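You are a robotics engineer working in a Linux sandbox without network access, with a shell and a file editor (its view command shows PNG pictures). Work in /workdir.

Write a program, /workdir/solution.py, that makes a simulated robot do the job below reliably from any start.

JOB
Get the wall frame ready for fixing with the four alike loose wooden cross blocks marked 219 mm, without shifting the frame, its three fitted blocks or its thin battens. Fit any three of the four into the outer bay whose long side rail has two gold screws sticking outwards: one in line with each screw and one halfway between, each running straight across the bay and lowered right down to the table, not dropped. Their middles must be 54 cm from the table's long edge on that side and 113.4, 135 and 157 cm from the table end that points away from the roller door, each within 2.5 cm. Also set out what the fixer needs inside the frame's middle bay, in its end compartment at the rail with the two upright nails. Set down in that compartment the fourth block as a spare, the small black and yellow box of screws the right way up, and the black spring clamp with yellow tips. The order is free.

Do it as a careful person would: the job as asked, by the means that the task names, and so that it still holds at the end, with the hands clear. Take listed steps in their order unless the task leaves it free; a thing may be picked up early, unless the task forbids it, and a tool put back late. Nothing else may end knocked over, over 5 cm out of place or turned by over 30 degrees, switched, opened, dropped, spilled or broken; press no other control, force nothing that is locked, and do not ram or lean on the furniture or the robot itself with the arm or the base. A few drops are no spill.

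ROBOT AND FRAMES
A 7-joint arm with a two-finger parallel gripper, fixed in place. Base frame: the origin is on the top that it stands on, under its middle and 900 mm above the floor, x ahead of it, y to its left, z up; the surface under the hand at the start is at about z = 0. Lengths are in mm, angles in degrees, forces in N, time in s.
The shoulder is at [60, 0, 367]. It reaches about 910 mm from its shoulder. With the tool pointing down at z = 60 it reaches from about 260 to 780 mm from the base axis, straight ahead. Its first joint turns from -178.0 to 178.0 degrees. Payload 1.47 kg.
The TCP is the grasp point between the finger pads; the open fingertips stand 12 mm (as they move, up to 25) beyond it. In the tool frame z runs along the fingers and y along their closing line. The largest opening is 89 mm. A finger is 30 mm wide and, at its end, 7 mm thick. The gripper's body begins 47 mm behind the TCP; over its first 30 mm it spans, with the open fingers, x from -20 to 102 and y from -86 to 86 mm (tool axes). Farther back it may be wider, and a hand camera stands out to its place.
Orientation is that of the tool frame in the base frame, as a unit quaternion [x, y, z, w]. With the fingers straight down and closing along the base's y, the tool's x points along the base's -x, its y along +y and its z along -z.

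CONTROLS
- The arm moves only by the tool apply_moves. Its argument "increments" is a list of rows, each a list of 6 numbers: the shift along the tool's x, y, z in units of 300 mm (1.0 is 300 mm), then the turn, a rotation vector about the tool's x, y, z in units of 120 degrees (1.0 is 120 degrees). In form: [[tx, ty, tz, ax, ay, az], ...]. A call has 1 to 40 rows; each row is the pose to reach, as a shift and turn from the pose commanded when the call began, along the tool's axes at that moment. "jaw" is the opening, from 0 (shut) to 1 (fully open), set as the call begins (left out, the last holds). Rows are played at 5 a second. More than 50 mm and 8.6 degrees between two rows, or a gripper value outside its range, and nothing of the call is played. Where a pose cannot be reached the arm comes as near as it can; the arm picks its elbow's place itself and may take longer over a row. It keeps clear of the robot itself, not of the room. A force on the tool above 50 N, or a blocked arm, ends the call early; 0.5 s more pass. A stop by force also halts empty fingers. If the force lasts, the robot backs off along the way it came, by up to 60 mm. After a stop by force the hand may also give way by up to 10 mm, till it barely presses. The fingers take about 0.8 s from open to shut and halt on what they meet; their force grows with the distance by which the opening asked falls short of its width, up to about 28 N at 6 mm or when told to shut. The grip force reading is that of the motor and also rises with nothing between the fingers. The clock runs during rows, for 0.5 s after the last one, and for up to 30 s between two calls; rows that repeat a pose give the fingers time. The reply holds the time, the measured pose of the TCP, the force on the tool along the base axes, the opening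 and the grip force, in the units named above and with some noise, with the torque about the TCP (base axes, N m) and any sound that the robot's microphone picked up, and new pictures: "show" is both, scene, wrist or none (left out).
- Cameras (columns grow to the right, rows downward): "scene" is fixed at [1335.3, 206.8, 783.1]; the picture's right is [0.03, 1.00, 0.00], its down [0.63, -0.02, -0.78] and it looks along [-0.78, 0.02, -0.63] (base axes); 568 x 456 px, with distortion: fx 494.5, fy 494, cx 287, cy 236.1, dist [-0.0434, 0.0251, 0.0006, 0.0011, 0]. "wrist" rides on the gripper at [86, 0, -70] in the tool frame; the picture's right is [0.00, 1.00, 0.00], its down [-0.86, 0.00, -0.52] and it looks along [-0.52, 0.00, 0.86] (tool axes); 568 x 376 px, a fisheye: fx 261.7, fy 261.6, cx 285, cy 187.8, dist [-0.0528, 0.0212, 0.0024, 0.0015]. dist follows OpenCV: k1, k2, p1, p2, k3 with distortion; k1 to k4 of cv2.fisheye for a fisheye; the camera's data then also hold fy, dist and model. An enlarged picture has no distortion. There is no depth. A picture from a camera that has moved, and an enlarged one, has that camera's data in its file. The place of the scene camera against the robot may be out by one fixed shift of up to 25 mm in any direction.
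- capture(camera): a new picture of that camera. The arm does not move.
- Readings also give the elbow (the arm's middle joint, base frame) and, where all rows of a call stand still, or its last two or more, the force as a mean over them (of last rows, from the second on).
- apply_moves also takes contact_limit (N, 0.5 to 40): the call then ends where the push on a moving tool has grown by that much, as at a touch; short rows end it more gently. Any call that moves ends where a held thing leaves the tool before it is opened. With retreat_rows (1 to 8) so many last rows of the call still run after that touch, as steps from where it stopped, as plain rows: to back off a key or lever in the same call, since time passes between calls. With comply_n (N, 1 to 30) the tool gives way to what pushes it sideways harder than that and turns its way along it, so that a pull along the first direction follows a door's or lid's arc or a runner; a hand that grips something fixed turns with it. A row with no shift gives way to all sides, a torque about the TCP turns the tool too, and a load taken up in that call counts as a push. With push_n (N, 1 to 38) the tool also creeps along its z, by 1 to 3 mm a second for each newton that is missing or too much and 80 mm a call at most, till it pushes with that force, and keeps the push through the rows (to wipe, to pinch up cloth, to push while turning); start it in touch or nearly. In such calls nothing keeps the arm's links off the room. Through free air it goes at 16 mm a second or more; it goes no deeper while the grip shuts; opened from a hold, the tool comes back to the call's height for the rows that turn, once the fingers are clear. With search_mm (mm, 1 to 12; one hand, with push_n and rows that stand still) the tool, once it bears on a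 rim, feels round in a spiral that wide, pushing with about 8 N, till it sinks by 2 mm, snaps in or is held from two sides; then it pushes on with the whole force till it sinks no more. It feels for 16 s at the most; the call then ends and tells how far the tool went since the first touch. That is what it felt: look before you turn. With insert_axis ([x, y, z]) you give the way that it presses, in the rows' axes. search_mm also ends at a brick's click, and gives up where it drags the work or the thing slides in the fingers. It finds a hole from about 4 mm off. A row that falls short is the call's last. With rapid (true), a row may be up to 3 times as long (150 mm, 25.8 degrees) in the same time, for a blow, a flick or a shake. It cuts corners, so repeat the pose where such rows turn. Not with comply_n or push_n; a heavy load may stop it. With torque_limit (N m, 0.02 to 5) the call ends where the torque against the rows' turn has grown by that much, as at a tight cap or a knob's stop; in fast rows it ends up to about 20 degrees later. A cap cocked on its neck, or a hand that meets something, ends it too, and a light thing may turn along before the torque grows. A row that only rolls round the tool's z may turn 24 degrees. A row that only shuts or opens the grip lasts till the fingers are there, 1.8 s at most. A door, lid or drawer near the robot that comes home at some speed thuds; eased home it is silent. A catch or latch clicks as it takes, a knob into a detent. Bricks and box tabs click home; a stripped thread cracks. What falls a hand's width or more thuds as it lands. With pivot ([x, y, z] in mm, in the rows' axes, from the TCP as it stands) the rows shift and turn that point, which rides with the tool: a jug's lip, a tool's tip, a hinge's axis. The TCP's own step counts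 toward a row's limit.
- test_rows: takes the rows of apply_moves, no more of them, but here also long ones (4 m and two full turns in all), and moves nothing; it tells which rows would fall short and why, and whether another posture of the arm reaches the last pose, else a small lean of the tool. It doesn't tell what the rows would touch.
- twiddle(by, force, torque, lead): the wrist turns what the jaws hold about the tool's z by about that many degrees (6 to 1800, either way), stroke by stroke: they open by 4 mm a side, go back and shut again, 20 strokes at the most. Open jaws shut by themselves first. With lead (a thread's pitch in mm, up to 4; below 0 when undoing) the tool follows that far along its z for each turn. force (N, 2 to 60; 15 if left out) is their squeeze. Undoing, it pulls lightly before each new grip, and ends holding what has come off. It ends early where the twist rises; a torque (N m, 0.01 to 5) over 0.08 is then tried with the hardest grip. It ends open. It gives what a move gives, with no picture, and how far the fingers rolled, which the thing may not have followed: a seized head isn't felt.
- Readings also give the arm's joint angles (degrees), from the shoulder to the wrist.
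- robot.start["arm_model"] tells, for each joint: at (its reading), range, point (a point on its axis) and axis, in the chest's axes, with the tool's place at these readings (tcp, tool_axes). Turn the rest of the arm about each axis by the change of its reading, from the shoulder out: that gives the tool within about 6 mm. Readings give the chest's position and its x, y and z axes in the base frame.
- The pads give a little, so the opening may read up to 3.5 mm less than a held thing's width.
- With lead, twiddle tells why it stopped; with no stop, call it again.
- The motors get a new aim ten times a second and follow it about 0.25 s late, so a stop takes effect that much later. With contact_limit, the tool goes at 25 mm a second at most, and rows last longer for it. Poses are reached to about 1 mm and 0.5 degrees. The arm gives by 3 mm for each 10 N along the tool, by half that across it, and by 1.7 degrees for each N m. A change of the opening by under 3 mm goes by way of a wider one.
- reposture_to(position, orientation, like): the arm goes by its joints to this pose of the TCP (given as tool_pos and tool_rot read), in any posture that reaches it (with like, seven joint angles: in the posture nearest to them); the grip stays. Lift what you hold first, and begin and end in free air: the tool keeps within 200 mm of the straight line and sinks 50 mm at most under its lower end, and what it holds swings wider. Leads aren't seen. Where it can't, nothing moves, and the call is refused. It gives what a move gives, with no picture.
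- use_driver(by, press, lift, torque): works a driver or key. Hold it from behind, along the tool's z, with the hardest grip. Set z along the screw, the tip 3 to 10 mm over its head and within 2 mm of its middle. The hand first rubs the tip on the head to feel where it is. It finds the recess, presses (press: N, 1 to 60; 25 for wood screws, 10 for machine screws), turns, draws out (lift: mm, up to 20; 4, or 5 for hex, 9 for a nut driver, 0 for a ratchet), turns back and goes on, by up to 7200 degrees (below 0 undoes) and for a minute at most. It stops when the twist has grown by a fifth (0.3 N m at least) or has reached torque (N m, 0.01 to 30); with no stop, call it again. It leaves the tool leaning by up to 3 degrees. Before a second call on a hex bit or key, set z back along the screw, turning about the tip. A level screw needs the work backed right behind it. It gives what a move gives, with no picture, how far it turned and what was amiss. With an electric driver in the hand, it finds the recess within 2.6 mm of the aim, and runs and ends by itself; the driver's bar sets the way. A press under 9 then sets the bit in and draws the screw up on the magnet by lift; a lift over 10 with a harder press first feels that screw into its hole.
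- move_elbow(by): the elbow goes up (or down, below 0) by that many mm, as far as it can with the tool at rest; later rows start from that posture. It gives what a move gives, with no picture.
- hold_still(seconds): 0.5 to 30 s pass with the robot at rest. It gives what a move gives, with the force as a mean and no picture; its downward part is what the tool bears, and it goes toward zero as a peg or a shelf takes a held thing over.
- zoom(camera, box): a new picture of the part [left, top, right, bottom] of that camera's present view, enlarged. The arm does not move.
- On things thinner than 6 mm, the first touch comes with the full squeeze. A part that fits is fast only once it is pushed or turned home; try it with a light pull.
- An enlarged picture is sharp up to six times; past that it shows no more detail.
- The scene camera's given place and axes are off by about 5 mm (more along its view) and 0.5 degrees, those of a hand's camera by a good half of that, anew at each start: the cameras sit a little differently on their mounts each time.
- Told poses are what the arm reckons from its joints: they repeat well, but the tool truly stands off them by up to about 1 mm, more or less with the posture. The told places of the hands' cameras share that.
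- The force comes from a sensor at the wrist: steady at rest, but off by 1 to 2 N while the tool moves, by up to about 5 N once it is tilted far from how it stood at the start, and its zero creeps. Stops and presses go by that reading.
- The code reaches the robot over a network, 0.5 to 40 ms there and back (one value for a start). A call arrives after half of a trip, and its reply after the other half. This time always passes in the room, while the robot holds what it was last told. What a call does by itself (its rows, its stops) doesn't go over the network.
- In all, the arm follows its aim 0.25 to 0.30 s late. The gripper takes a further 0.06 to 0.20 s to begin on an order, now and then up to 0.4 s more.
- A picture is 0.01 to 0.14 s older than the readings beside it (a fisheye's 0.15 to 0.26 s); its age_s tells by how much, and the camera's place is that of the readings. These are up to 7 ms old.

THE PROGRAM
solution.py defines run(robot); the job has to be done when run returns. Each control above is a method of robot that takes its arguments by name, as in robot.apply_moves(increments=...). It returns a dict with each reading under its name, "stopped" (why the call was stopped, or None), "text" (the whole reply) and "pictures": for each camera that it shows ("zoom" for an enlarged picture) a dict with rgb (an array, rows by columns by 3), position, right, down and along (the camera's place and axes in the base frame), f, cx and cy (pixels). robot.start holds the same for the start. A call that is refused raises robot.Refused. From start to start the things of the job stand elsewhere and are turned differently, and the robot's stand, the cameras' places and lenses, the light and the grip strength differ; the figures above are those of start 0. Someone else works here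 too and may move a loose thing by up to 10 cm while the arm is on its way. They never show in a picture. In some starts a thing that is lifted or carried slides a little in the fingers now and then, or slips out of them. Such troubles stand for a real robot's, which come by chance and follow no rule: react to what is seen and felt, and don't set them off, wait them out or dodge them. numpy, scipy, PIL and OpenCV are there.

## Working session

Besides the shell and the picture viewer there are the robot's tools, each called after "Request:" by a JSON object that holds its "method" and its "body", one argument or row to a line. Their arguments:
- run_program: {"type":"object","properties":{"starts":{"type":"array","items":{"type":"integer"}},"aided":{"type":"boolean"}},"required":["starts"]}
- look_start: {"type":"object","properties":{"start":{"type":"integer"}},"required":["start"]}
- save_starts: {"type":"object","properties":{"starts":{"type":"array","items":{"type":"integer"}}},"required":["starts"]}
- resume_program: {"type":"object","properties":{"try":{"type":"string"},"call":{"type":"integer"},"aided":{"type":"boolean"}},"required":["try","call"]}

Start 0 reads:
time_s: 0.0
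tool_pos: [376.9, -19.1, 373.8]
tool_rot: [0.0, 1.0, 0.0, 0.0]
contact_force: [0.0, 0.0, 0.0]
torque: [0.0, 0.0, 0.0]
grip_width: 88.7
finger_force: 0.0
joint angles: [-74.3, -56.7, 48.1, 135.0, 38.4, 90.5, 137.5]
elbow: [36.1, 227.8, 557.0]
chest position: [-0.1, 0.0, 367.0]
chest axes: [[1.0, 0.0, 0.0], [0.0, 1.0, 0.0], [0.0, 0.0, 1.0]]
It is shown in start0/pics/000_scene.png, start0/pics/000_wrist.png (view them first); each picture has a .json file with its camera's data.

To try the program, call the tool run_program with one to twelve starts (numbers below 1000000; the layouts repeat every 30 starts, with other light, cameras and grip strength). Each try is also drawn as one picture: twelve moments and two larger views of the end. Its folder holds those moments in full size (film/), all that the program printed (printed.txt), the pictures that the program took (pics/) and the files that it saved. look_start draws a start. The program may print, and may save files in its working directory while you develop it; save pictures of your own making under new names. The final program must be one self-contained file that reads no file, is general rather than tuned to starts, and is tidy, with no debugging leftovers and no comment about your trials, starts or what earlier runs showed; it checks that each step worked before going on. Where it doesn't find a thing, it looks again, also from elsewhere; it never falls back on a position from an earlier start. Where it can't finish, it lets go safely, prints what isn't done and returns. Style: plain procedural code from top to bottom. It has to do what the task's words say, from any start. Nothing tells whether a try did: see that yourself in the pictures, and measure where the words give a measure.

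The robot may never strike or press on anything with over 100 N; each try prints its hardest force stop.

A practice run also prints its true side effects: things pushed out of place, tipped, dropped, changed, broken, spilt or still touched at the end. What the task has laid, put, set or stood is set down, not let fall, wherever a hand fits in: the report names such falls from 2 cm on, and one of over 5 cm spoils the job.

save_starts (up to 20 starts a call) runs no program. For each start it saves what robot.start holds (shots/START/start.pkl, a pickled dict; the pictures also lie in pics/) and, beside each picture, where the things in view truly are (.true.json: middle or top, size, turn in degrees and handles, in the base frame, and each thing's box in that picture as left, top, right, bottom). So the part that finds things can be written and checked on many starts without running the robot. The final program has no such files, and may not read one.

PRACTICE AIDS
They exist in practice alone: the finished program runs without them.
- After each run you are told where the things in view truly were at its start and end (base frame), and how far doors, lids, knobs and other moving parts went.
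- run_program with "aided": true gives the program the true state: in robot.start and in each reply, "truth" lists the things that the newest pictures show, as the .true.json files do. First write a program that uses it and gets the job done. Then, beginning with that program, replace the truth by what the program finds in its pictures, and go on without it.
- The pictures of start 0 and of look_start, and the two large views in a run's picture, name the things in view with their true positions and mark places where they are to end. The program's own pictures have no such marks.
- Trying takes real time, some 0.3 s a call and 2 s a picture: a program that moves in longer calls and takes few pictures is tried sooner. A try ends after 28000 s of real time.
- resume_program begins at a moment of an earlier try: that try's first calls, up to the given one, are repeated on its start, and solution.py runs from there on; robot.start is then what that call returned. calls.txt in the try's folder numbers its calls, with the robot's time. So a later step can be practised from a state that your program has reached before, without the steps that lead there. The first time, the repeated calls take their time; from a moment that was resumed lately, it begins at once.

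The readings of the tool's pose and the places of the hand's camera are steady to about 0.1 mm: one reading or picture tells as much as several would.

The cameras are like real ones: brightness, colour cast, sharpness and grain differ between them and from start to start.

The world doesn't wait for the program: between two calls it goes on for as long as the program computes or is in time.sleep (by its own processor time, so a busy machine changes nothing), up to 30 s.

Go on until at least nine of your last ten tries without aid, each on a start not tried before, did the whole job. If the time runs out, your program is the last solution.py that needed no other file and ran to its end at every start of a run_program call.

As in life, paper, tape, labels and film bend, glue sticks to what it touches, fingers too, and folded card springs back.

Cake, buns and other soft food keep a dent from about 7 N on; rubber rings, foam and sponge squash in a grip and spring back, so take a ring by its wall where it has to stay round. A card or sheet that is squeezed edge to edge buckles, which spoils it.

```bash
cd /workdir; ls -laR . | head -50; cat start0/pics/*.json; nproc; free -g; python3 -c "import cv2, scipy, numpy; print(cv2.__version__, scipy.__version__, numpy.__version__)"; pip list 2>/dev/null
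```

```text
.:
total 16
drwxr-xr-x  4 agent agent 4096 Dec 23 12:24 .
drwxr-xr-x 22 root  root  4096 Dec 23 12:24 ..
drwxr-xr-x  2 agent agent 4096 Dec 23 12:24 pics
drwxr-xr-x  3 agent agent 4096 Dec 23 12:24 start0

./pics:
total 8
drwxr-xr-x 2 agent agent 4096 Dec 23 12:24 .
drwxr-xr-x 4 agent agent 4096 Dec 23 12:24 ..

./start0:
total 12
drwxr-xr-x 3 agent agent 4096 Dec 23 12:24 .
drwxr-xr-x 4 agent agent 4096 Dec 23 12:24 ..
drwxr-xr-x 2 agent agent 4096 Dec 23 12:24 pics

./start0/pics:
total 732
drwxr-xr-x 2 agent agent   4096 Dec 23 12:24 .
drwxr-xr-x 3 agent agent   4096 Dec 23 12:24 ..
-rw-r--r-- 1 agent agent    270 Jan  1  1970 000_scene.json
-rw-r--r-- 1 agent agent 409601 Jan  1  1970 000_scene.png
-rw-r--r-- 1 agent agent    267 Jan  1  1970 000_wrist.json
-rw-r--r-- 1 agent agent 318347 Jan  1  1970 000_wrist.png
{"position": [1335.3, 206.8, 783.1], "right": [0.0282, 0.9996, 0.0], "down": [0.6251, -0.0176, -0.7803], "along": [-0.78, 0.022, -0.6254], "f": 494.5, "cx": 287.0, "cy": 236.1, "fy": 494.0, "dist": [-0.0434, 0.0251, 0.0006, 0.0011, 0], "model": "radial", "age_s": 0.075}{"position": [291.0, -18.7, 443.8], "right": [0.0007, 1.0, -0.0001], "down": [0.8566, -0.0006, 0.516], "along": [0.516, -0.0004, -0.8566], "f": 261.7, "cx": 285.0, "cy": 187.8, "fy": 261.6, "dist": [-0.0528, 0.0212, 0.0024, 0.0015], "model": "fisheye", "age_s": 0.16}2
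               total        used        free      shared  buff/cache   available
Mem:               3           0           3           0           0           3
Swap:              0           0           0
4.12.0 1.16.1 2.3.5
```

View /workdir/start0/pics/000_scene.png

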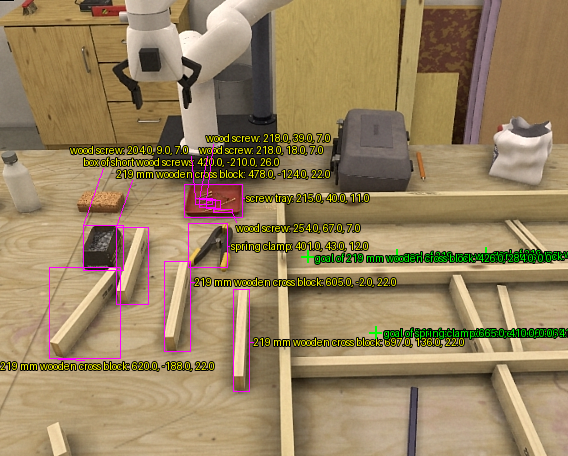

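View /workdir/start0/pics/000_wrist.png

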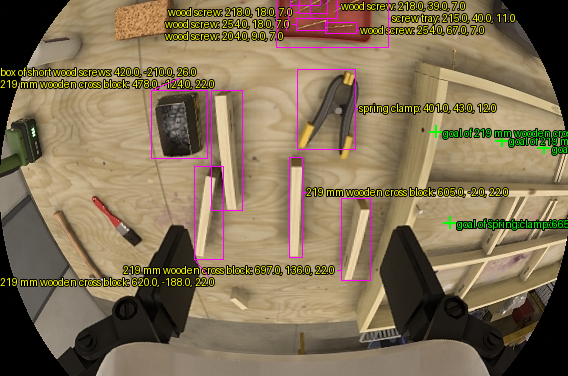

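Request:
{"method": "save_starts", "body": {
  "starts": [0,1,2,3,4,5,6,7,8,9,10,11,12,13,14,15,16,17,18,19]
}}

```text
shots/0: start.pkl, pics/000_scene.true.json, pics/000_wrist.true.json
shots/1: start.pkl, pics/000_scene.true.json, pics/000_wrist.true.json
shots/2: start.pkl, pics/000_scene.true.json, pics/000_wrist.true.json
shots/3: start.pkl, pics/000_scene.true.json, pics/000_wrist.true.json
shots/4: start.pkl, pics/000_scene.true.json, pics/000_wrist.true.json
shots/5: start.pkl, pics/000_scene.true.json, pics/000_wrist.true.json
shots/6: start.pkl, pics/000_scene.true.json, pics/000_wrist.true.json
shots/7: start.pkl, pics/000_scene.true.json, pics/000_wrist.true.json
shots/8: start.pkl, pics/000_scene.true.json, pics/000_wrist.true.json
shots/9: start.pkl, pics/000_scene.true.json, pics/000_wrist.true.json
shots/10: start.pkl, pics/000_scene.true.json, pics/000_wrist.true.json
shots/11: start.pkl, pics/000_scene.true.json, pics/000_wrist.true.json
shots/12: start.pkl, pics/000_scene.true.json, pics/000_wrist.true.json
shots/13: start.pkl, pics/000_scene.true.json, pics/000_wrist.true.json
shots/14: start.pkl, pics/000_scene.true.json, pics/000_wrist.true.json
shots/15: start.pkl, pics/000_scene.true.json, pics/000_wrist.true.json
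shots/16: start.pkl, pics/000_scene.true.json, pics/000_wrist.true.json
shots/17: start.pkl, pics/000_scene.true.json, pics/000_wrist.true.json
shots/18: start.pkl, pics/000_scene.true.json, pics/000_wrist.true.json
shots/19: start.pkl, pics/000_scene.true.json, pics/000_wrist.true.json
```

Request:
{"method": "look_start", "body": {
  "start": 1
}}

```text
time_s: 0.0
tool_pos: [417.8, 198.7, 331.7]
tool_rot: [0.0, 1.0, 0.0, 0.0]
contact_force: [0.0, 0.0, 0.0]
torque: [0.0, 0.0, 0.0]
grip_width: 88.8
finger_force: 0.0
joint angles: [60.2, -13.3, -29.1, 128.3, -7.2, 63.5, -145.0]
elbow: [71.1, -32.1, 663.0]
chest position: [-0.1, -0.0, 367.2]
chest axes: [[1.0, 0.0, 0.0], [0.0, 1.0, 0.0], [0.0, 0.0, 1.0]]
pictures: runs/002_start1/pics/000_scene.png, runs/002_start1/pics/000_wrist.png
```

Request:
{"method": "save_starts", "body": {
  "starts": [20,21,22,23,24,25,26,27,28,29]
}}

```text
shots/20: start.pkl, pics/000_scene.true.json, pics/000_wrist.true.json
shots/21: start.pkl, pics/000_scene.true.json, pics/000_wrist.true.json
shots/22: start.pkl, pics/000_scene.true.json, pics/000_wrist.true.json
shots/23: start.pkl, pics/000_scene.true.json, pics/000_wrist.true.json
shots/24: start.pkl, pics/000_scene.true.json, pics/000_wrist.true.json
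shots/25: start.pkl, pics/000_scene.true.json, pics/000_wrist.true.json
shots/26: start.pkl, pics/000_scene.true.json, pics/000_wrist.true.json
shots/27: start.pkl, pics/000_scene.true.json, pics/000_wrist.true.json
shots/28: start.pkl, pics/000_scene.true.json, pics/000_wrist.true.json
shots/29: start.pkl, pics/000_scene.true.json, pics/000_wrist.true.json
```

```bash
cd /workdir; ls -R shots/0; cat shots/0/pics/000_scene.true.json; echo; cat shots/0/pics/000_wrist.true.json; echo; python3 -c "
import pickle
d=pickle.load(open('shots/0/start.pkl','rb'))
for k,v in d.items():
    if k=='pictures':
        for c,p in v.items():
            print(c,{a:(b if a!='rgb' else b.shape) for a,b in p.items()})
    else: print(k,':',v)
"
```

```text
shots/0:
pics
start.pkl

shots/0/pics:
000_scene.json
000_scene.png
000_scene.true.json
000_wrist.json
000_wrist.png
000_wrist.true.json
{"time_s": 0.0, "things": [{"name": "219 mm wooden cross block", "centre": [697.0, 136.0, 22.0], "size": [219.0, 19.0, 44.0], "yaw": 0.0, "tilt": 0, "foot_top_z": [0.0, 44.0], "box": [233, 289, 249, 391]}, {"name": "far pencil-marked block position", "top": [426.0, 720.0, 0.0], "size": [221.0, 32.0], "yaw": 0.0}, {"name": "219 mm wooden cross block", "centre": [605.0, -2.0, 22.0], "size": [219.0, 19.0, 44.0], "yaw": 0.0, "tilt": 0, "foot_top_z": [0.0, 44.0], "box": [164, 261, 190, 351]}, {"name": "middle pencil-marked block position", "top": [426.0, 500.0, 0.0], "size": [221.0, 32.0], "yaw": 0.0}, {"name": "219 mm wooden cross block", "centre": [478.0, -124.0, 22.0], "size": [219.0, 19.0, 44.0], "yaw": 0.0, "tilt": 0, "foot_top_z": [0.0, 44.0], "box": [116, 227, 148, 304]}, {"name": "near pencil-marked block position", "top": [426.0, 280.0, 0.0], "size": [221.0, 32.0], "yaw": 0.0}, {"name": "219 mm wooden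 cross block", "centre": [620.0, -188.0, 22.0], "size": [219.0, 19.0, 44.0], "yaw": -17.0, "tilt": 0, "foot_top_z": [0.0, 44.0], "box": [49, 267, 120, 358]}, {"name": "middle frame bay", "top": [665.0, 410.0, 0.0], "size": [200.0, 340.0], "yaw": 0.0}, {"name": "box of short wood screws", "centre": [420.0, -210.0, 26.0], "size": [112.0, 72.0, 52.0], "yaw": 0.0, "tilt": 0, "foot_top_z": [0.0, 52.0], "box": [83, 225, 123, 270]}, {"name": "spring clamp", "centre": [401.0, 43.0, 12.0], "size": [152.0, 43.0, 23.0], "yaw": 165.0, "tilt": 1, "foot_top_z": [-1.0, 26.0], "handles": [[442.0, 55.0, 12.0]], "box": [188, 223, 227, 267]}, {"name": "wood screw", "centre": [254.0, 18.0, 7.0], "size": [50.0, 8.0, 7.0], "yaw": -70.0, "tilt": 2, "foot_top_z": [2.0, 11.0]}, {"name": "wood screw", "centre": [254.0, 67.0, 7.0], "size": [50.0, 8.0, 7.0], "yaw": 101.0, "tilt": 2, "foot_top_z": [2.0, 11.0], "box": [213, 209, 232, 212]}, {"name": "wood screw", "centre": [218.0, 18.0, 7.0], "size": [50.0, 8.0, 7.0], "yaw": -56.0, "tilt": 2, "foot_top_z": [2.0, 11.0], "box": [199, 199, 215, 207]}, {"name": "wood screw", "centre": [218.0, 39.0, 7.0], "size": [50.0, 8.0, 7.0], "yaw": 135.0, "tilt": 2, "foot_top_z": [2.0, 11.0], "box": [206, 200, 220, 208]}, {"name": "wood screw", "centre": [204.0, 9.0, 7.0], "size": [50.0, 8.0, 7.0], "yaw": 114.0, "tilt": 2, "foot_top_z": [2.0, 11.0], "box": [195, 198, 212, 204]}, {"name": "screw tray", "centre": [215.0, 40.0, 11.0], "size": [130.0, 150.0, 22.0], "yaw": 0.0, "tilt": 0, "foot_top_z": [0.0, 22.0], "box": [184, 184, 242, 217]}]}
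{"time_s": 0.0, "things": [{"name": "219 mm wooden cross block", "centre": [697.0, 136.0, 22.0], "size": [219.0, 19.0, 44.0], "yaw": 0.0, "tilt": 0, "foot_top_z": [0.0, 44.0], "box": [341, 198, 370, 280]}, {"name": "far pencil-marked block position", "top": [426.0, 720.0, 0.0], "size": [221.0, 32.0], "yaw": 0.0}, {"name": "219 mm wooden cross block", "centre": [605.0, -2.0, 22.0], "size": [219.0, 19.0, 44.0], "yaw": 0.0, "tilt": 0, "foot_top_z": [0.0, 44.0], "box": [289, 157, 302, 257]}, {"name": "middle pencil-marked block position", "top": [426.0, 500.0, 0.0], "size": [221.0, 32.0], "yaw": 0.0}, {"name": "219 mm wooden cross block", "centre": [478.0, -124.0, 22.0], "size": [219.0, 19.0, 44.0], "yaw": 0.0, "tilt": 0, "foot_top_z": [0.0, 44.0], "box": [211, 90, 242, 210]}, {"name": "near pencil-marked block position", "top": [426.0, 280.0, 0.0], "size": [221.0, 32.0], "yaw": 0.0}, {"name": "219 mm wooden cross block", "centre": [620.0, -188.0, 22.0], "size": [219.0, 19.0, 44.0], "yaw": -17.0, "tilt": 0, "foot_top_z": [0.0, 44.0], "box": [194, 166, 223, 259]}, {"name": "middle frame bay", "top": [665.0, 410.0, 0.0], "size": [200.0, 340.0], "yaw": 0.0}, {"name": "box of short wood screws", "centre": [420.0, -210.0, 26.0], "size": [112.0, 72.0, 52.0], "yaw": 0.0, "tilt": 0, "foot_top_z": [0.0, 52.0], "box": [151, 90, 207, 158]}, {"name": "spring clamp", "centre": [401.0, 43.0, 12.0], "size": [152.0, 43.0, 23.0], "yaw": 165.0, "tilt": 1, "foot_top_z": [-1.0, 26.0], "handles": [[442.0, 55.0, 12.0]], "box": [297, 69, 355, 149]}, {"name": "wood screw", "centre": [254.0, 18.0, 7.0], "size": [50.0, 8.0, 7.0], "yaw": -70.0, "tilt": 2, "foot_top_z": [2.0, 11.0], "box": [296, 18, 327, 30]}, {"name": "wood screw", "centre": [254.0, 67.0, 7.0], "size": [50.0, 8.0, 7.0], "yaw": 101.0,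 "tilt": 2, "foot_top_z": [2.0, 11.0], "box": [325, 22, 356, 33]}, {"name": "wood screw", "centre": [218.0, 18.0, 7.0], "size": [50.0, 8.0, 7.0], "yaw": -56.0, "tilt": 2, "foot_top_z": [2.0, 11.0], "box": [299, -6, 327, 13]}, {"name": "wood screw", "centre": [218.0, 39.0, 7.0], "size": [50.0, 8.0, 7.0], "yaw": 135.0, "tilt": 2, "foot_top_z": [2.0, 11.0], "box": [310, -5, 337, 18]}, {"name": "wood screw", "centre": [204.0, 9.0, 7.0], "size": [50.0, 8.0, 7.0], "yaw": 114.0, "tilt": 2, "foot_top_z": [2.0, 11.0], "box": [290, -9, 320, 5]}, {"name": "screw tray", "centre": [215.0, 40.0, 11.0], "size": [130.0, 150.0, 22.0], "yaw": 0.0, "tilt": 0, "foot_top_z": [0.0, 22.0], "box": [276, -35, 388, 47]}]}
stopped : None
text : time_s: 0.0
tool_pos: [376.9, -19.1, 373.8]
tool_rot: [0.0, 1.0, 0.0, 0.0]
contact_force: [0.0, 0.0, 0.0]
torque: [0.0, 0.0, 0.0]
grip_width: 88.7
finger_force: 0.0
joint angles: [-74.3, -56.7, 48.1, 135.0, 38.4, 90.5, 137.5]
elbow: [36.1, 227.8, 557.0]
chest position: [-0.1, 0.0, 367.0]
chest axes: [[1.0, 0.0, 0.0], [0.0, 1.0, 0.0], [0.0, 0.0, 1.0]]
time_s : 0.0
tool_pos : [376.9, -19.1, 373.8]
tool_rot : [0.0, 1.0, 0.0, 0.0]
contact_force : [0.0, 0.0, 0.0]
torque : [0.0, 0.0, 0.0]
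grip_width : 88.7
finger_force : 0.0
joint angles : [-74.3, -56.7, 48.1, 135.0, 38.4, 90.5, 137.5]
elbow : [36.1, 227.8, 557.0]
chest position : [-0.1, 0.0, 367.0]
chest axes : [[1.0, 0.0, 0.0], [0.0, 1.0, 0.0], [0.0, 0.0, 1.0]]
scene {'position': array([1335.3,  206.8,  783.1]), 'right': array([0.0282, 0.9996, 0.    ]), 'down': array([ 0.6251, -0.0176, -0.7803]), 'along': array([-0.78  ,  0.022 , -0.6254]), 'f': 494.5, 'cx': 287.0, 'cy': 236.1, 'fy': 494.0, 'dist': array([-0.0434,  0.0251,  0.0006,  0.0011,  0.    ]), 'model': 'radial', 'age_s': 0.075, 'rgb': (456, 568, 3)}
wrist {'position': array([291. , -18.7, 443.8]), 'right': array([ 7.e-04,  1.e+00, -1.e-04]), 'down': array([ 8.566e-01, -6.000e-04,  5.160e-01]), 'along': array([ 5.160e-01, -4.000e-04, -8.566e-01]), 'f': 261.7, 'cx': 285.0, 'cy': 187.8, 'fy': 261.6, 'dist': array([-0.0528,  0.0212,  0.0024,  0.0015]), 'model': 'fisheye', 'age_s': 0.16, 'rgb': (376, 568, 3)}
arm_model : {'at': [-74.29, -56.74, 48.05, 134.96, 38.45, 90.49, 137.49], 'range': [[-175.0, 175.0], [-116.0, 118.0], [-175.0, 175.0], [-3.0, 181.0], [-175.0, 175.0], [-95.0, 178.0], [-175.0, 175.0]], 'point': [[60.0, 0.0, 0.0], [60.0, 0.0, 0.0], [-6.3, 235.8, 160.7], [36.5, 227.9, 190.1], [321.1, 32.2, 253.5], [321.1, 32.2, 253.5], [377.0, -19.2, 156.4]], 'axis': [[0.0, 0.0, 1.0], [0.9627, 0.2708, 0.0], [-0.2264, 0.8049, 0.5485], [0.5331, 0.5737, -0.6219], [0.7368, -0.6761, 0.0079], [0.6761, 0.7368, -0.0002], [-0.0006, 0.0003, -1.0]], 'slides': [False, False, False, False, False, False, False], 'tcp': [376.9, -19.1, 6.6], 'tool_axes': [[-1.0, 0.0006, 0.0006], [0.0006, 1.0, 0.0003], [-0.0006, 0.0003, -1.0]]}
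```

View /workdir/runs/002_start1/pics/000_scene.png

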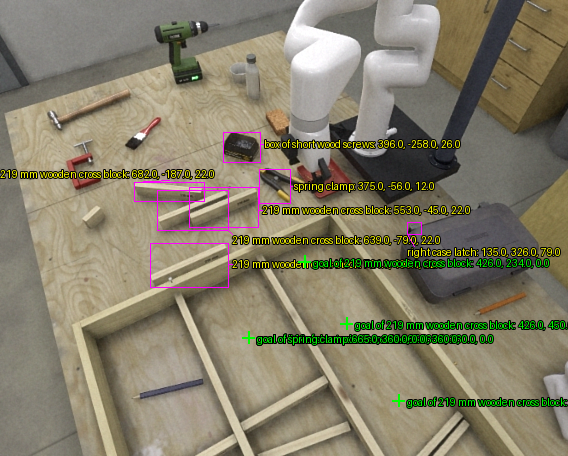

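View /workdir/runs/002_start1/pics/000_wrist.png

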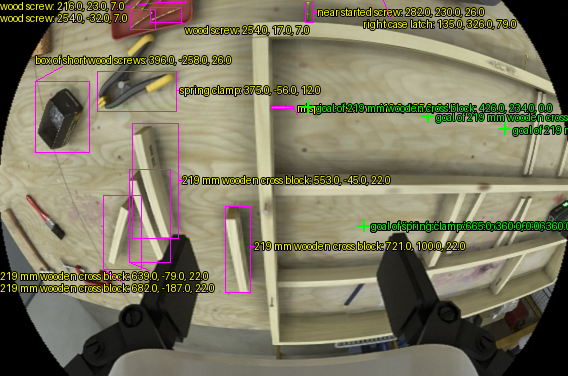

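```bash
cd /workdir; cat > tab.py <<'E'
import pickle, json, numpy as np
for s in range(30):
    d=pickle.load(open(f'shots/{s}/start.pkl','rb'))
    print('=== start',s,'tool',d['tool_pos'],d['tool_rot'],'J',d['joint angles'],'scene',d['pictures']['scene']['position'], d['pictures']['scene']['f'],d['pictures']['wrist']['f'])
    seen=set()
    for c in ('scene','wrist'):
        for t in json.load(open(f'shots/{s}/pics/000_{c}.true.json'))['things']:
            k=(t['name'],tuple(t.get('centre',t.get('top'))))
            if k in seen or t['name']=='wood screw': continue
            seen.add(k)
            print('   ',t['name'],t.get('centre',t.get('top')),t.get('size'),t.get('yaw'),t.get('tilt',''),t.get('handles',''))
E
python3 tab.py > tab.txt; head -150 tab.txt; grep === tab.txt
```

```text
=== start 0 tool [376.9, -19.1, 373.8] [0.0, 1.0, 0.0, 0.0] J [-74.3, -56.7, 48.1, 135.0, 38.4, 90.5, 137.5] scene [1335.3  206.8  783.1] 494.5 261.7
    219 mm wooden cross block [697.0, 136.0, 22.0] [219.0, 19.0, 44.0] 0.0 0 
    far pencil-marked block position [426.0, 720.0, 0.0] [221.0, 32.0] 0.0  
    219 mm wooden cross block [605.0, -2.0, 22.0] [219.0, 19.0, 44.0] 0.0 0 
    middle pencil-marked block position [426.0, 500.0, 0.0] [221.0, 32.0] 0.0  
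    219 mm wooden cross block [478.0, -124.0, 22.0] [219.0, 19.0, 44.0] 0.0 0 
    near pencil-marked block position [426.0, 280.0, 0.0] [221.0, 32.0] 0.0  
    219 mm wooden cross block [620.0, -188.0, 22.0] [219.0, 19.0, 44.0] -17.0 0 
    middle frame bay [665.0, 410.0, 0.0] [200.0, 340.0] 0.0  
    box of short wood screws [420.0, -210.0, 26.0] [112.0, 72.0, 52.0] 0.0 0 
    spring clamp [401.0, 43.0, 12.0] [152.0, 43.0, 23.0] 165.0 1 [[442.0, 55.0, 12.0]]
    screw tray [215.0, 40.0, 11.0] [130.0, 150.0, 22.0] 0.0 0 
=== start 1 tool [417.8, 198.7, 331.7] [0.0, 1.0, 0.0, 0.0] J [60.2, -13.3, -29.1, 128.3, -7.2, 63.5, -145.0] scene [ 766.5  742.3 1000.9] 407.7 261.7
    219 mm wooden cross block [721.0, 100.0, 22.0] [219.0, 19.0, 44.0] 0.0 0 
    far pencil-marked block position [426.0, 670.0, 0.0] [221.0, 32.0] 0.0  
    219 mm wooden cross block [553.0, -45.0, 22.0] [219.0, 19.0, 44.0] 0.0 0 
    middle pencil-marked block position [426.0, 450.0, 0.0] [221.0, 32.0] 0.0  
    219 mm wooden cross block [639.0, -79.0, 22.0] [219.0, 19.0, 44.0] 0.0 0 
    near pencil-marked block position [426.0, 230.0, 0.0] [221.0, 32.0] 0.0  
    219 mm wooden cross block [682.0, -187.0, 22.0] [219.0, 19.0, 44.0] 144.0 0 
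    middle frame bay [665.0, 360.0, 0.0] [200.0, 340.0] 0.0  
    box of short wood screws [396.0, -258.0, 26.0] [112.0, 72.0, 52.0] -50.0 0 
    spring clamp [375.0, -56.0, 12.0] [152.0, 43.0, 23.0] -66.0 1 [[340.0, -32.0, 12.0]]
    misplaced screw [410.0, 185.0, 64.0] [50.0, 8.0, 7.0] 90.0 0 
    near started screw [282.0, 230.0, 26.0] None None  
    right case latch [135.0, 326.0, 79.0] None None  
=== start 2 tool [477.0, 21.6, 320.1] [-0.002, 1.0, 0.0, -0.001] J [84.3, -34.9, -69.9, 126.1, -34.6, 71.2, -149.2] scene [871.4 893.8 855. ] 455.3 261.7
    219 mm wooden cross block [633.0, 109.0, 22.0] [219.0, 19.0, 44.0] 0.0 0 
    far pencil-marked block position [426.0, 720.0, 0.0] [221.0, 32.0] 0.0  
    219 mm wooden cross block [599.0, 54.0, 22.0] [219.0, 19.0, 44.0] 0.0 0 
    middle pencil-marked block position [426.0, 500.0, 0.0] [221.0, 32.0] 0.0  
    219 mm wooden cross block [695.0, -18.0, 22.0] [219.0, 19.0, 44.0] 0.0 0 
    near pencil-marked block position [426.0, 280.0, 0.0] [221.0, 32.0] 0.0  
    219 mm wooden cross block [621.0, -98.0, 22.0] [219.0, 19.0, 44.0] 21.0 0 
    middle frame bay [665.0, 410.0, 0.0] [200.0, 340.0] 0.0  
    box of short wood screws [438.0, -209.0, 26.0] [112.0, 72.0, 52.0] 87.0 0 
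    spring clamp [344.0, 20.0, 12.0] [152.0, 43.0, 23.0] 80.0 1 [[359.0, -20.0, 12.0]]
    left proud nail [546.0, 220.0, 105.0] None None  
    misplaced screw [410.0, 235.0, 64.0] [50.0, 8.0, 7.0] 90.0 0 
=== start 3 tool [265.5, 312.2, 365.0] [0.0, 1.0, 0.0, 0.0] J [47.9, -20.0, 7.7, 130.5, 2.8, 69.4, -125.8] scene [460.1 837.  921.5] 377.3 261.7
    219 mm wooden cross block [679.0, 37.0, 22.0] [219.0, 19.0, 44.0] 0.0 0 
    far pencil-marked block position [426.0, 620.0, 0.0] [221.0, 32.0] 0.0  
    219 mm wooden cross block [539.0, -74.0, 22.0] [219.0, 19.0, 44.0] 0.0 0 
    middle pencil-marked block position [426.0, 400.0, 0.0] [221.0, 32.0] 0.0  
    219 mm wooden cross block [596.0, -175.0, 22.0] [219.0, 19.0, 44.0] 0.0 0 
    near pencil-marked block position [426.0, 180.0, 0.0] [221.0, 32.0] 0.0  
    219 mm wooden cross block [571.0, -228.0, 22.0] [219.0, 19.0, 44.0] 170.0 0 
    middle frame bay [665.0, 310.0, 0.0] [200.0, 340.0] 0.0  
    box of short wood screws [420.0, -310.0, 26.0] [112.0, 72.0, 52.0] 0.0 0 
    spring clamp [357.0, -119.0, 12.0] [152.0, 43.0, 23.0] 79.0 1 [[371.0, -159.0, 12.0]]
    right case latch [135.0, 276.0, 79.0] None None  
    tool case lid [37.0, 398.0, 111.0] None None  [[21.0, 297.0, 84.0]]
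    near started screw [282.0, 180.0, 26.0] None None  
    tool case [36.0, 390.0, 36.0] [330.0, 225.0, 72.0] -9.0 0 
    tool case handle [20.0, 286.0, 23.0] None None  
=== start 4 tool [281.7, 261.5, 299.9] [0.001, 1.0, 0.0, -0.001] J [41.8, -23.2, 7.3, 144.1, 3.4, 59.1, -133.1] scene [1268.6  532.9  785.7] 507.8 261.7
    219 mm wooden cross block [744.0, 44.0, 22.0] [219.0, 19.0, 44.0] 0.0 0 
    far pencil-marked block position [426.0, 670.0, 0.0] [221.0, 32.0] 0.0  
    219 mm wooden cross block [610.0, -26.0, 22.0] [219.0, 19.0, 44.0] 0.0 0 
    middle pencil-marked block position [426.0, 450.0, 0.0] [221.0, 32.0] 0.0  
    219 mm wooden cross block [469.0, -147.0, 22.0] [219.0, 19.0, 44.0] 0.0 0 
    near pencil-marked block position [426.0, 230.0, 0.0] [221.0, 32.0] 0.0  
    219 mm wooden cross block [669.0, -168.0, 22.0] [219.0, 19.0, 44.0] 62.0 0 
    middle frame bay [665.0, 360.0, 0.0] [200.0, 340.0] 0.0  
    box of short wood screws [405.0, -249.0, 26.0] [112.0, 72.0, 52.0] 131.0 0 
    spring clamp [387.0, -20.0, 12.0] [152.0, 43.0, 23.0] -33.0 1 [[345.0, -19.0, 12.0]]
    right case latch [135.0, 326.0, 79.0] None None  
    near started screw [282.0, 230.0, 26.0] None None  
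    misplaced screw [410.0, 185.0, 64.0] [50.0, 8.0, 7.0] 90.0 0 
    tool case lid [37.0, 448.0, 111.0] None None  [[21.0, 347.0, 84.0]]
=== start 5 tool [404.5, -225.8, 331.0] [-0.001, 1.0, -0.001, 0.001] J [-39.1, -11.1, 5.5, 128.2, 1.2, 62.8, 145.7] scene [1343.6 -101.9  730.6] 511.2 261.7
    219 mm wooden cross block [686.0, 17.0, 22.0] [219.0, 19.0, 44.0] 0.0 0 
    far pencil-marked block position [426.0, 620.0, 0.0] [221.0, 32.0] 0.0  
    219 mm wooden cross block [587.0, -48.0, 22.0] [219.0, 19.0, 44.0] 0.0 0 
    middle pencil-marked block position [426.0, 400.0, 0.0] [221.0, 32.0] 0.0  
    219 mm wooden cross block [741.0, -158.0, 22.0] [219.0, 19.0, 44.0] 0.0 0 
    near pencil-marked block position [426.0, 180.0, 0.0] [221.0, 32.0] 0.0  
    219 mm wooden cross block [606.0, -236.0, 22.0] [219.0, 19.0, 44.0] -174.0 0 
    middle frame bay [665.0, 310.0, 0.0] [200.0, 340.0] 0.0  
    box of short wood screws [420.0, -310.0, 26.0] [112.0, 72.0, 52.0] 0.0 0 
    spring clamp [384.0, -121.0, 12.0] [152.0, 43.0, 23.0] 21.0 1 [[358.0, -155.0, 12.0]]
    sanding block [215.0, -370.0, 15.0] [110.0, 62.0, 30.0] 85.0 0 
=== start 6 tool [413.5, 208.3, 328.3] [0.0, 1.0, 0.0, 0.001] J [54.6, -12.2, -22.6, 128.6, -5.3, 62.6, -145.1] scene [1346.4  136.7  718.1] 472.3 261.7
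    219 mm wooden cross block [709.0, 80.0, 22.0] [219.0, 19.0, 44.0] 0.0 0 
    far pencil-marked block position [426.0, 620.0, 0.0] [221.0, 32.0] 0.0  
    219 mm wooden cross block [629.0, -109.0, 22.0] [219.0, 19.0, 44.0] 0.0 0 
    middle pencil-marked block position [426.0, 400.0, 0.0] [221.0, 32.0] 0.0  
    219 mm wooden cross block [620.0, -180.0, 22.0] [219.0, 19.0, 44.0] 0.0 0 
    near pencil-marked block position [426.0, 180.0, 0.0] [221.0, 32.0] 0.0  
    219 mm wooden cross block [661.0, -285.0, 22.0] [219.0, 19.0, 44.0] -42.0 0 
    middle frame bay [665.0, 310.0, 0.0] [200.0, 340.0] 0.0  
    box of short wood screws [420.0, -310.0, 26.0] [112.0, 72.0, 52.0] 0.0 0 
    spring clamp [395.0, -162.0, 12.0] [152.0, 43.0, 23.0] -70.0 1 [[362.0, -135.0, 12.0]]
    misplaced screw [410.0, 135.0, 64.0] [50.0, 8.0, 7.0] 90.0 0 
    near started screw [282.0, 180.0, 26.0] None None  
    right case latch [135.0, 276.0, 79.0] None None  
=== start 7 tool [253.3, 397.4, 303.5] [0.0, 1.0, 0.0, 0.0] J [58.4, -3.7, 5.5, 125.1, 0.4, 58.6, -116.3] scene [985.  863.  815.6] 512.9 261.7
    219 mm wooden cross block [757.0, 79.0, 22.0] [219.0, 19.0, 44.0] 0.0 0 
    far pencil-marked block position [426.0, 670.0, 0.0] [221.0, 32.0] 0.0  
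    219 mm wooden cross block [605.0, -55.0, 22.0] [219.0, 19.0, 44.0] 0.0 0 
    middle pencil-marked block position [426.0, 450.0, 0.0] [221.0, 32.0] 0.0  
    219 mm wooden cross block [697.0, -91.0, 22.0] [219.0, 19.0, 44.0] 0.0 0 
    near pencil-marked block position [426.0, 230.0, 0.0] [221.0, 32.0] 0.0  
    219 mm wooden cross block [633.0, -240.0, 22.0] [219.0, 19.0, 44.0] -25.0 0 
    middle frame bay [665.0, 360.0, 0.0] [200.0, 340.0] 0.0  
    box of short wood screws [420.0, -260.0, 26.0] [112.0, 72.0, 52.0] 0.0 0 
    spring clamp [380.0, -45.0, 12.0] [152.0, 43.0, 23.0] -152.0 1 [[402.0, -9.0, 12.0]]
    right case latch [135.0, 326.0, 79.0] None None  
    tool case lid [37.0, 448.0, 111.0] None None  [[21.0, 347.0, 84.0]]
    near started screw [282.0, 230.0, 26.0] None None  
    tool case [36.0, 440.0, 36.0] [330.0, 225.0, 72.0] -9.0 0 
    tool case handle [20.0, 336.0, 23.0] None None  
    far started screw [282.0, 670.0, 26.0] None None  
=== start 8 tool [481.3, 231.4, 286.9] [0.0, 1.0, 0.0, 0.0] J [9.6, 4.7, 19.7, 118.5, -1.9, 57.0, -149.8] scene [1222.6  680.7 1228.5] 596.2 261.7
    219 mm wooden cross block [618.0, 78.0, 22.0] [219.0, 19.0, 44.0] 0.0 0 
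    far pencil-marked block position [426.0, 670.0, 0.0] [221.0, 32.0] 0.0  
    219 mm wooden cross block [594.0, 8.0, 22.0] [219.0, 19.0, 44.0] 0.0 0 
    middle pencil-marked block position [426.0, 450.0, 0.0] [221.0, 32.0] 0.0  
    219 mm wooden cross block [709.0, -81.0, 22.0] [219.0, 19.0, 44.0] 0.0 0 
    near pencil-marked block position [426.0, 230.0, 0.0] [221.0, 32.0] 0.0  
    219 mm wooden cross block [631.0, -202.0, 22.0] [219.0, 19.0, 44.0] -9.0 0 
    middle frame bay [665.0, 360.0, 0.0] [200.0, 340.0] 0.0  
    box of short wood screws [434.0, -243.0, 26.0] [112.0, 72.0, 52.0] -170.0 0 
    spring clamp [378.0, -49.0, 12.0] [152.0, 43.0, 23.0] 90.0 1 [[400.0, -85.0, 12.0]]
    left proud nail [546.0, 170.0, 105.0] None None  
    misplaced screw [410.0, 185.0, 64.0] [50.0, 8.0, 7.0] 90.0 0 
    near started screw [282.0, 230.0, 26.0] None None  
    right case latch [135.0, 326.0, 79.0] None None  
=== start 9 tool [421.1, 281.9, 309.1] [0.001, 1.0, 0.0, 0.0] J [31.6, -1.1, 6.4, 121.2, 0.1, 59.8, -142.0] scene [1248.2  468.7  862.5] 505.1 261.7
    219 mm wooden cross block [745.0, 96.0, 22.0] [219.0, 19.0, 44.0] 0.0 0 
    far pencil-marked block position [426.0, 670.0, 0.0] [221.0, 32.0] 0.0  
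    219 mm wooden cross block [545.0, 9.0, 22.0] [219.0, 19.0, 44.0] 0.0 0 
    middle pencil-marked block position [426.0, 450.0, 0.0] [221.0, 32.0] 0.0  
    219 mm wooden cross block [708.0, -81.0, 22.0] [219.0, 19.0, 44.0] 0.0 0 
    near pencil-marked block position [426.0, 230.0, 0.0] [221.0, 32.0] 0.0  
    219 mm wooden cross block [664.0, -229.0, 22.0] [219.0, 19.0, 44.0] 142.0 0 
    middle frame bay [665.0, 360.0, 0.0] [200.0, 340.0] 0.0  
    box of short wood screws [418.0, -278.0, 26.0] [112.0, 72.0, 52.0] 30.0 0 
    spring clamp [365.0, -10.0, 12.0] [152.0, 43.0, 23.0] -69.0 1 [[332.0, 16.0, 12.0]]
    misplaced screw [410.0, 185.0, 64.0] [50.0, 8.0, 7.0] 90.0 0 
    near started screw [282.0, 230.0, 26.0] None None  
    right case latch [135.0, 326.0, 79.0] None None  
    right proud nail [784.0, 170.0, 105.0] None None  
=== start 10 tool [453.2, -185.6, 341.8] [0.0, 1.0, 0.0, 0.0] J [-48.7, -7.7, 22.3, 122.3, 3.2, 64.9, 152.1] scene [ 822.6  743.7 1000.2] 381.3 261.7
    219 mm wooden cross block [686.0, 144.0, 22.0] [219.0, 19.0, 44.0] 0.0 0 
    far pencil-marked block position [426.0, 720.0, 0.0] [221.0, 32.0] 0.0  
    219 mm wooden cross block [621.0, -49.0, 22.0] [219.0, 19.0, 44.0] 0.0 0 
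    middle pencil-marked block position [426.0, 500.0, 0.0] [221.0, 32.0] 0.0  
    219 mm wooden cross block [630.0, -93.0, 22.0] [219.0, 19.0, 44.0] 0.0 0 
    near pencil-marked block position [426.0, 280.0, 0.0] [221.0, 32.0] 0.0  
=== start 0 tool [376.9, -19.1, 373.8] [0.0, 1.0, 0.0, 0.0] J [-74.3, -56.7, 48.1, 135.0, 38.4, 90.5, 137.5] scene [1335.3  206.8  783.1] 494.5 261.7
=== start 1 tool [417.8, 198.7, 331.7] [0.0, 1.0, 0.0, 0.0] J [60.2, -13.3, -29.1, 128.3, -7.2, 63.5, -145.0] scene [ 766.5  742.3 1000.9] 407.7 261.7
=== start 2 tool [477.0, 21.6, 320.1] [-0.002, 1.0, 0.0, -0.001] J [84.3, -34.9, -69.9, 126.1, -34.6, 71.2, -149.2] scene [871.4 893.8 855. ] 455.3 261.7
=== start 3 tool [265.5, 312.2, 365.0] [0.0, 1.0, 0.0, 0.0] J [47.9, -20.0, 7.7, 130.5, 2.8, 69.4, -125.8] scene [460.1 837.  921.5] 377.3 261.7
=== start 4 tool [281.7, 261.5, 299.9] [0.001, 1.0, 0.0, -0.001] J [41.8, -23.2, 7.3, 144.1, 3.4, 59.1, -133.1] scene [1268.6  532.9  785.7] 507.8 261.7
=== start 5 tool [404.5, -225.8, 331.0] [-0.001, 1.0, -0.001, 0.001] J [-39.1, -11.1, 5.5, 128.2, 1.2, 62.8, 145.7] scene [1343.6 -101.9  730.6] 511.2 261.7
=== start 6 tool [413.5, 208.3, 328.3] [0.0, 1.0, 0.0, 0.001] J [54.6, -12.2, -22.6, 128.6, -5.3, 62.6, -145.1] scene [1346.4  136.7  718.1] 472.3 261.7
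=== start 7 tool [253.3, 397.4, 303.5] [0.0, 1.0, 0.0, 0.0] J [58.4, -3.7, 5.5, 125.1, 0.4, 58.6, -116.3] scene [985.  863.  815.6] 512.9 261.7
=== start 8 tool [481.3, 231.4, 286.9] [0.0, 1.0, 0.0, 0.0] J [9.6, 4.7, 19.7, 118.5, -1.9, 57.0, -149.8] scene [1222.6  680.7 1228.5] 596.2 261.7
=== start 9 tool [421.1, 281.9, 309.1] [0.001, 1.0, 0.0, 0.0] J [31.6, -1.1, 6.4, 121.2, 0.1, 59.8, -142.0] scene [1248.2  468.7  862.5] 505.1 261.7
=== start 10 tool [453.2, -185.6, 341.8] [0.0, 1.0, 0.0, 0.0] J [-48.7, -7.7, 22.3, 122.3, 3.2, 64.9, 152.1] scene [ 822.6  743.7 1000.2] 381.3 261.7
=== start 11 tool [451.9, -100.9, 289.8] [0.0, 1.0, 0.0, 0.0] J [-103.4, -54.3, 72.1, 129.7, 51.7, 79.6, 124.7] scene [ 920.4  642.9 1022.5] 430.9 261.7
=== start 12 tool [398.5, 338.7, 349.7] [-0.001, 1.0, 0.001, 0.0] J [39.1, 0.9, 5.9, 112.1, -0.1, 66.9, -135.0] scene [1208.8   34.   941.5] 494.6 261.7
=== start 13 tool [244.4, 370.1, 309.0] [0.0, 1.0, 0.001, 0.0] J [56.9, -9.6, 6.3, 130.4, 1.2, 59.1, -117.5] scene [1061.   278.2  994. ] 480.2 261.7
=== start 14 tool [301.7, 356.5, 363.5] [0.0, 1.0, 0.0, 0.0] J [49.9, -8.6, 5.7, 120.2, 0.9, 68.4, -124.8] scene [496.5 989.6 821.7] 396.7 261.7
=== start 15 tool [365.1, 240.5, 271.1] [0.0, 1.0, 0.0, 0.0] J [41.4, -11.4, -3.1, 138.9, -0.8, 52.5, -141.1] scene [1568.1   51.3 1029.7] 596.2 261.7
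=== start 16 tool [446.9, -121.6, 344.4] [0.0, 1.0, -0.001, 0.0] J [-104.2, -49.7, 66.1, 124.1, 44.5, 83.8, 125.4] scene [1063.3  507.8 1004. ] 496.6 261.7
=== start 17 tool [405.2, 138.2, 271.3] [0.0, 1.0, 0.001, 0.001] J [74.7, -23.4, -50.3, 141.3, -21.6, 55.9, -140.7] scene [1281.7  225.1  745.7] 478.6 261.7
=== start 18 tool [448.3, 115.2, 279.4] [0.001, 1.0, 0.0, 0.0] J [91.9, -28.2, -69.6, 133.4, -30.5, 60.9, -139.3] scene [1175.6 -153.3  842.3] 473.9 261.7
=== start 19 tool [419.9, -193.2, 366.8] [0.0, 1.0, 0.0, -0.001] J [-57.8, -14.7, 26.8, 123.9, 7.0, 69.5, 145.7] scene [1150.  -128.2  916.5] 477.5 261.7
=== start 20 tool [193.0, 330.4, 285.2] [0.0, 1.0, 0.001, 0.001] J [61.1, -19.3, 6.6, 143.5, 2.6, 55.6, -114.1] scene [1300.2  110.5  756.4] 474.8 261.7
=== start 21 tool [313.1, 309.2, 335.6] [0.0, 1.0, 0.0, 0.001] J [44.3, -13.8, 6.0, 129.9, 1.5, 63.7, -130.5] scene [1309.9  478.7  739. ] 474.7 261.7
=== start 22 tool [410.7, 29.1, 334.6] [0.0, 1.0, -0.001, 0.001] J [80.8, -54.0, -57.6, 134.9, -43.5, 83.8, -136.1] scene [470.2 898.4 898.6] 379.3 261.7
=== start 23 tool [457.8, -74.0, 328.1] [-0.001, 1.0, -0.001, 0.0] J [-98.9, -53.5, 67.5, 125.9, 48.2, 84.2, 129.8] scene [1018.   511.7 1007.2] 488.4 261.7
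=== start 24 tool [307.6, 195.3, 268.2] [0.0, 1.0, 0.0, 0.0] J [47.9, -26.8, -9.3, 152.3, -5.2, 54.4, -137.4] scene [1360.3  317.4  713.1] 474.3 261.7
=== start 25 tool [281.9, 386.6, 303.9] [0.0, 1.0, -0.001, 0.0] J [53.9, -3.0, 6.2, 124.3, 0.3, 58.7, -120.1] scene [1312.3  493.7  701. ] 459.6 261.7
=== start 26 tool [298.1, 295.4, 359.3] [0.0, 1.0, 0.0, 0.0] J [42.9, -18.7, 7.4, 130.3, 2.5, 68.2, -131.1] scene [1246.3  273.3  845.4] 504.8 261.7
=== start 27 tool [269.5, 326.6, 302.8] [0.001, 1.0, 0.0, -0.001] J [51.2, -14.0, 5.8, 135.7, 1.7, 58.3, -124.0] scene [700.1 802.5 991.9] 389.1 261.7
=== start 28 tool [433.7, -160.6, 328.9] [0.0, 1.0, 0.0, 0.0] J [-62.2, -14.9, 36.2, 129.1, 9.8, 63.3, 148.6] scene [323.2 937.4 883.7] 397.1 261.7
=== start 29 tool [344.6, 375.8, 359.8] [0.001, 1.0, 0.001, 0.0] J [45.3, -0.9, 7.5, 112.5, 0.1, 68.3, -127.2] scene [1289.   450.5  776.1] 460.9 261.7
```

```bash
cd /workdir; mkdir -p v; cat > mont.py <<'E'
import pickle, numpy as np, cv2
for cam in ('scene','wrist'):
  for g in range(0,30,6):
    ims=[]
    for s in range(g,g+6):
        d=pickle.load(open(f'shots/{s}/start.pkl','rb'))
        im=d['pictures'][cam]['rgb'][:,:,::-1].copy()
        cv2.putText(im,str(s),(5,20),0,0.7,(0,0,255),2)
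        ims.append(im)
    cv2.imwrite(f'v/{cam}_{g}.png',np.vstack([np.hstack(ims[:3]),np.hstack(ims[3:])]))
E
python3 mont.py
```

```text
(no output)
```

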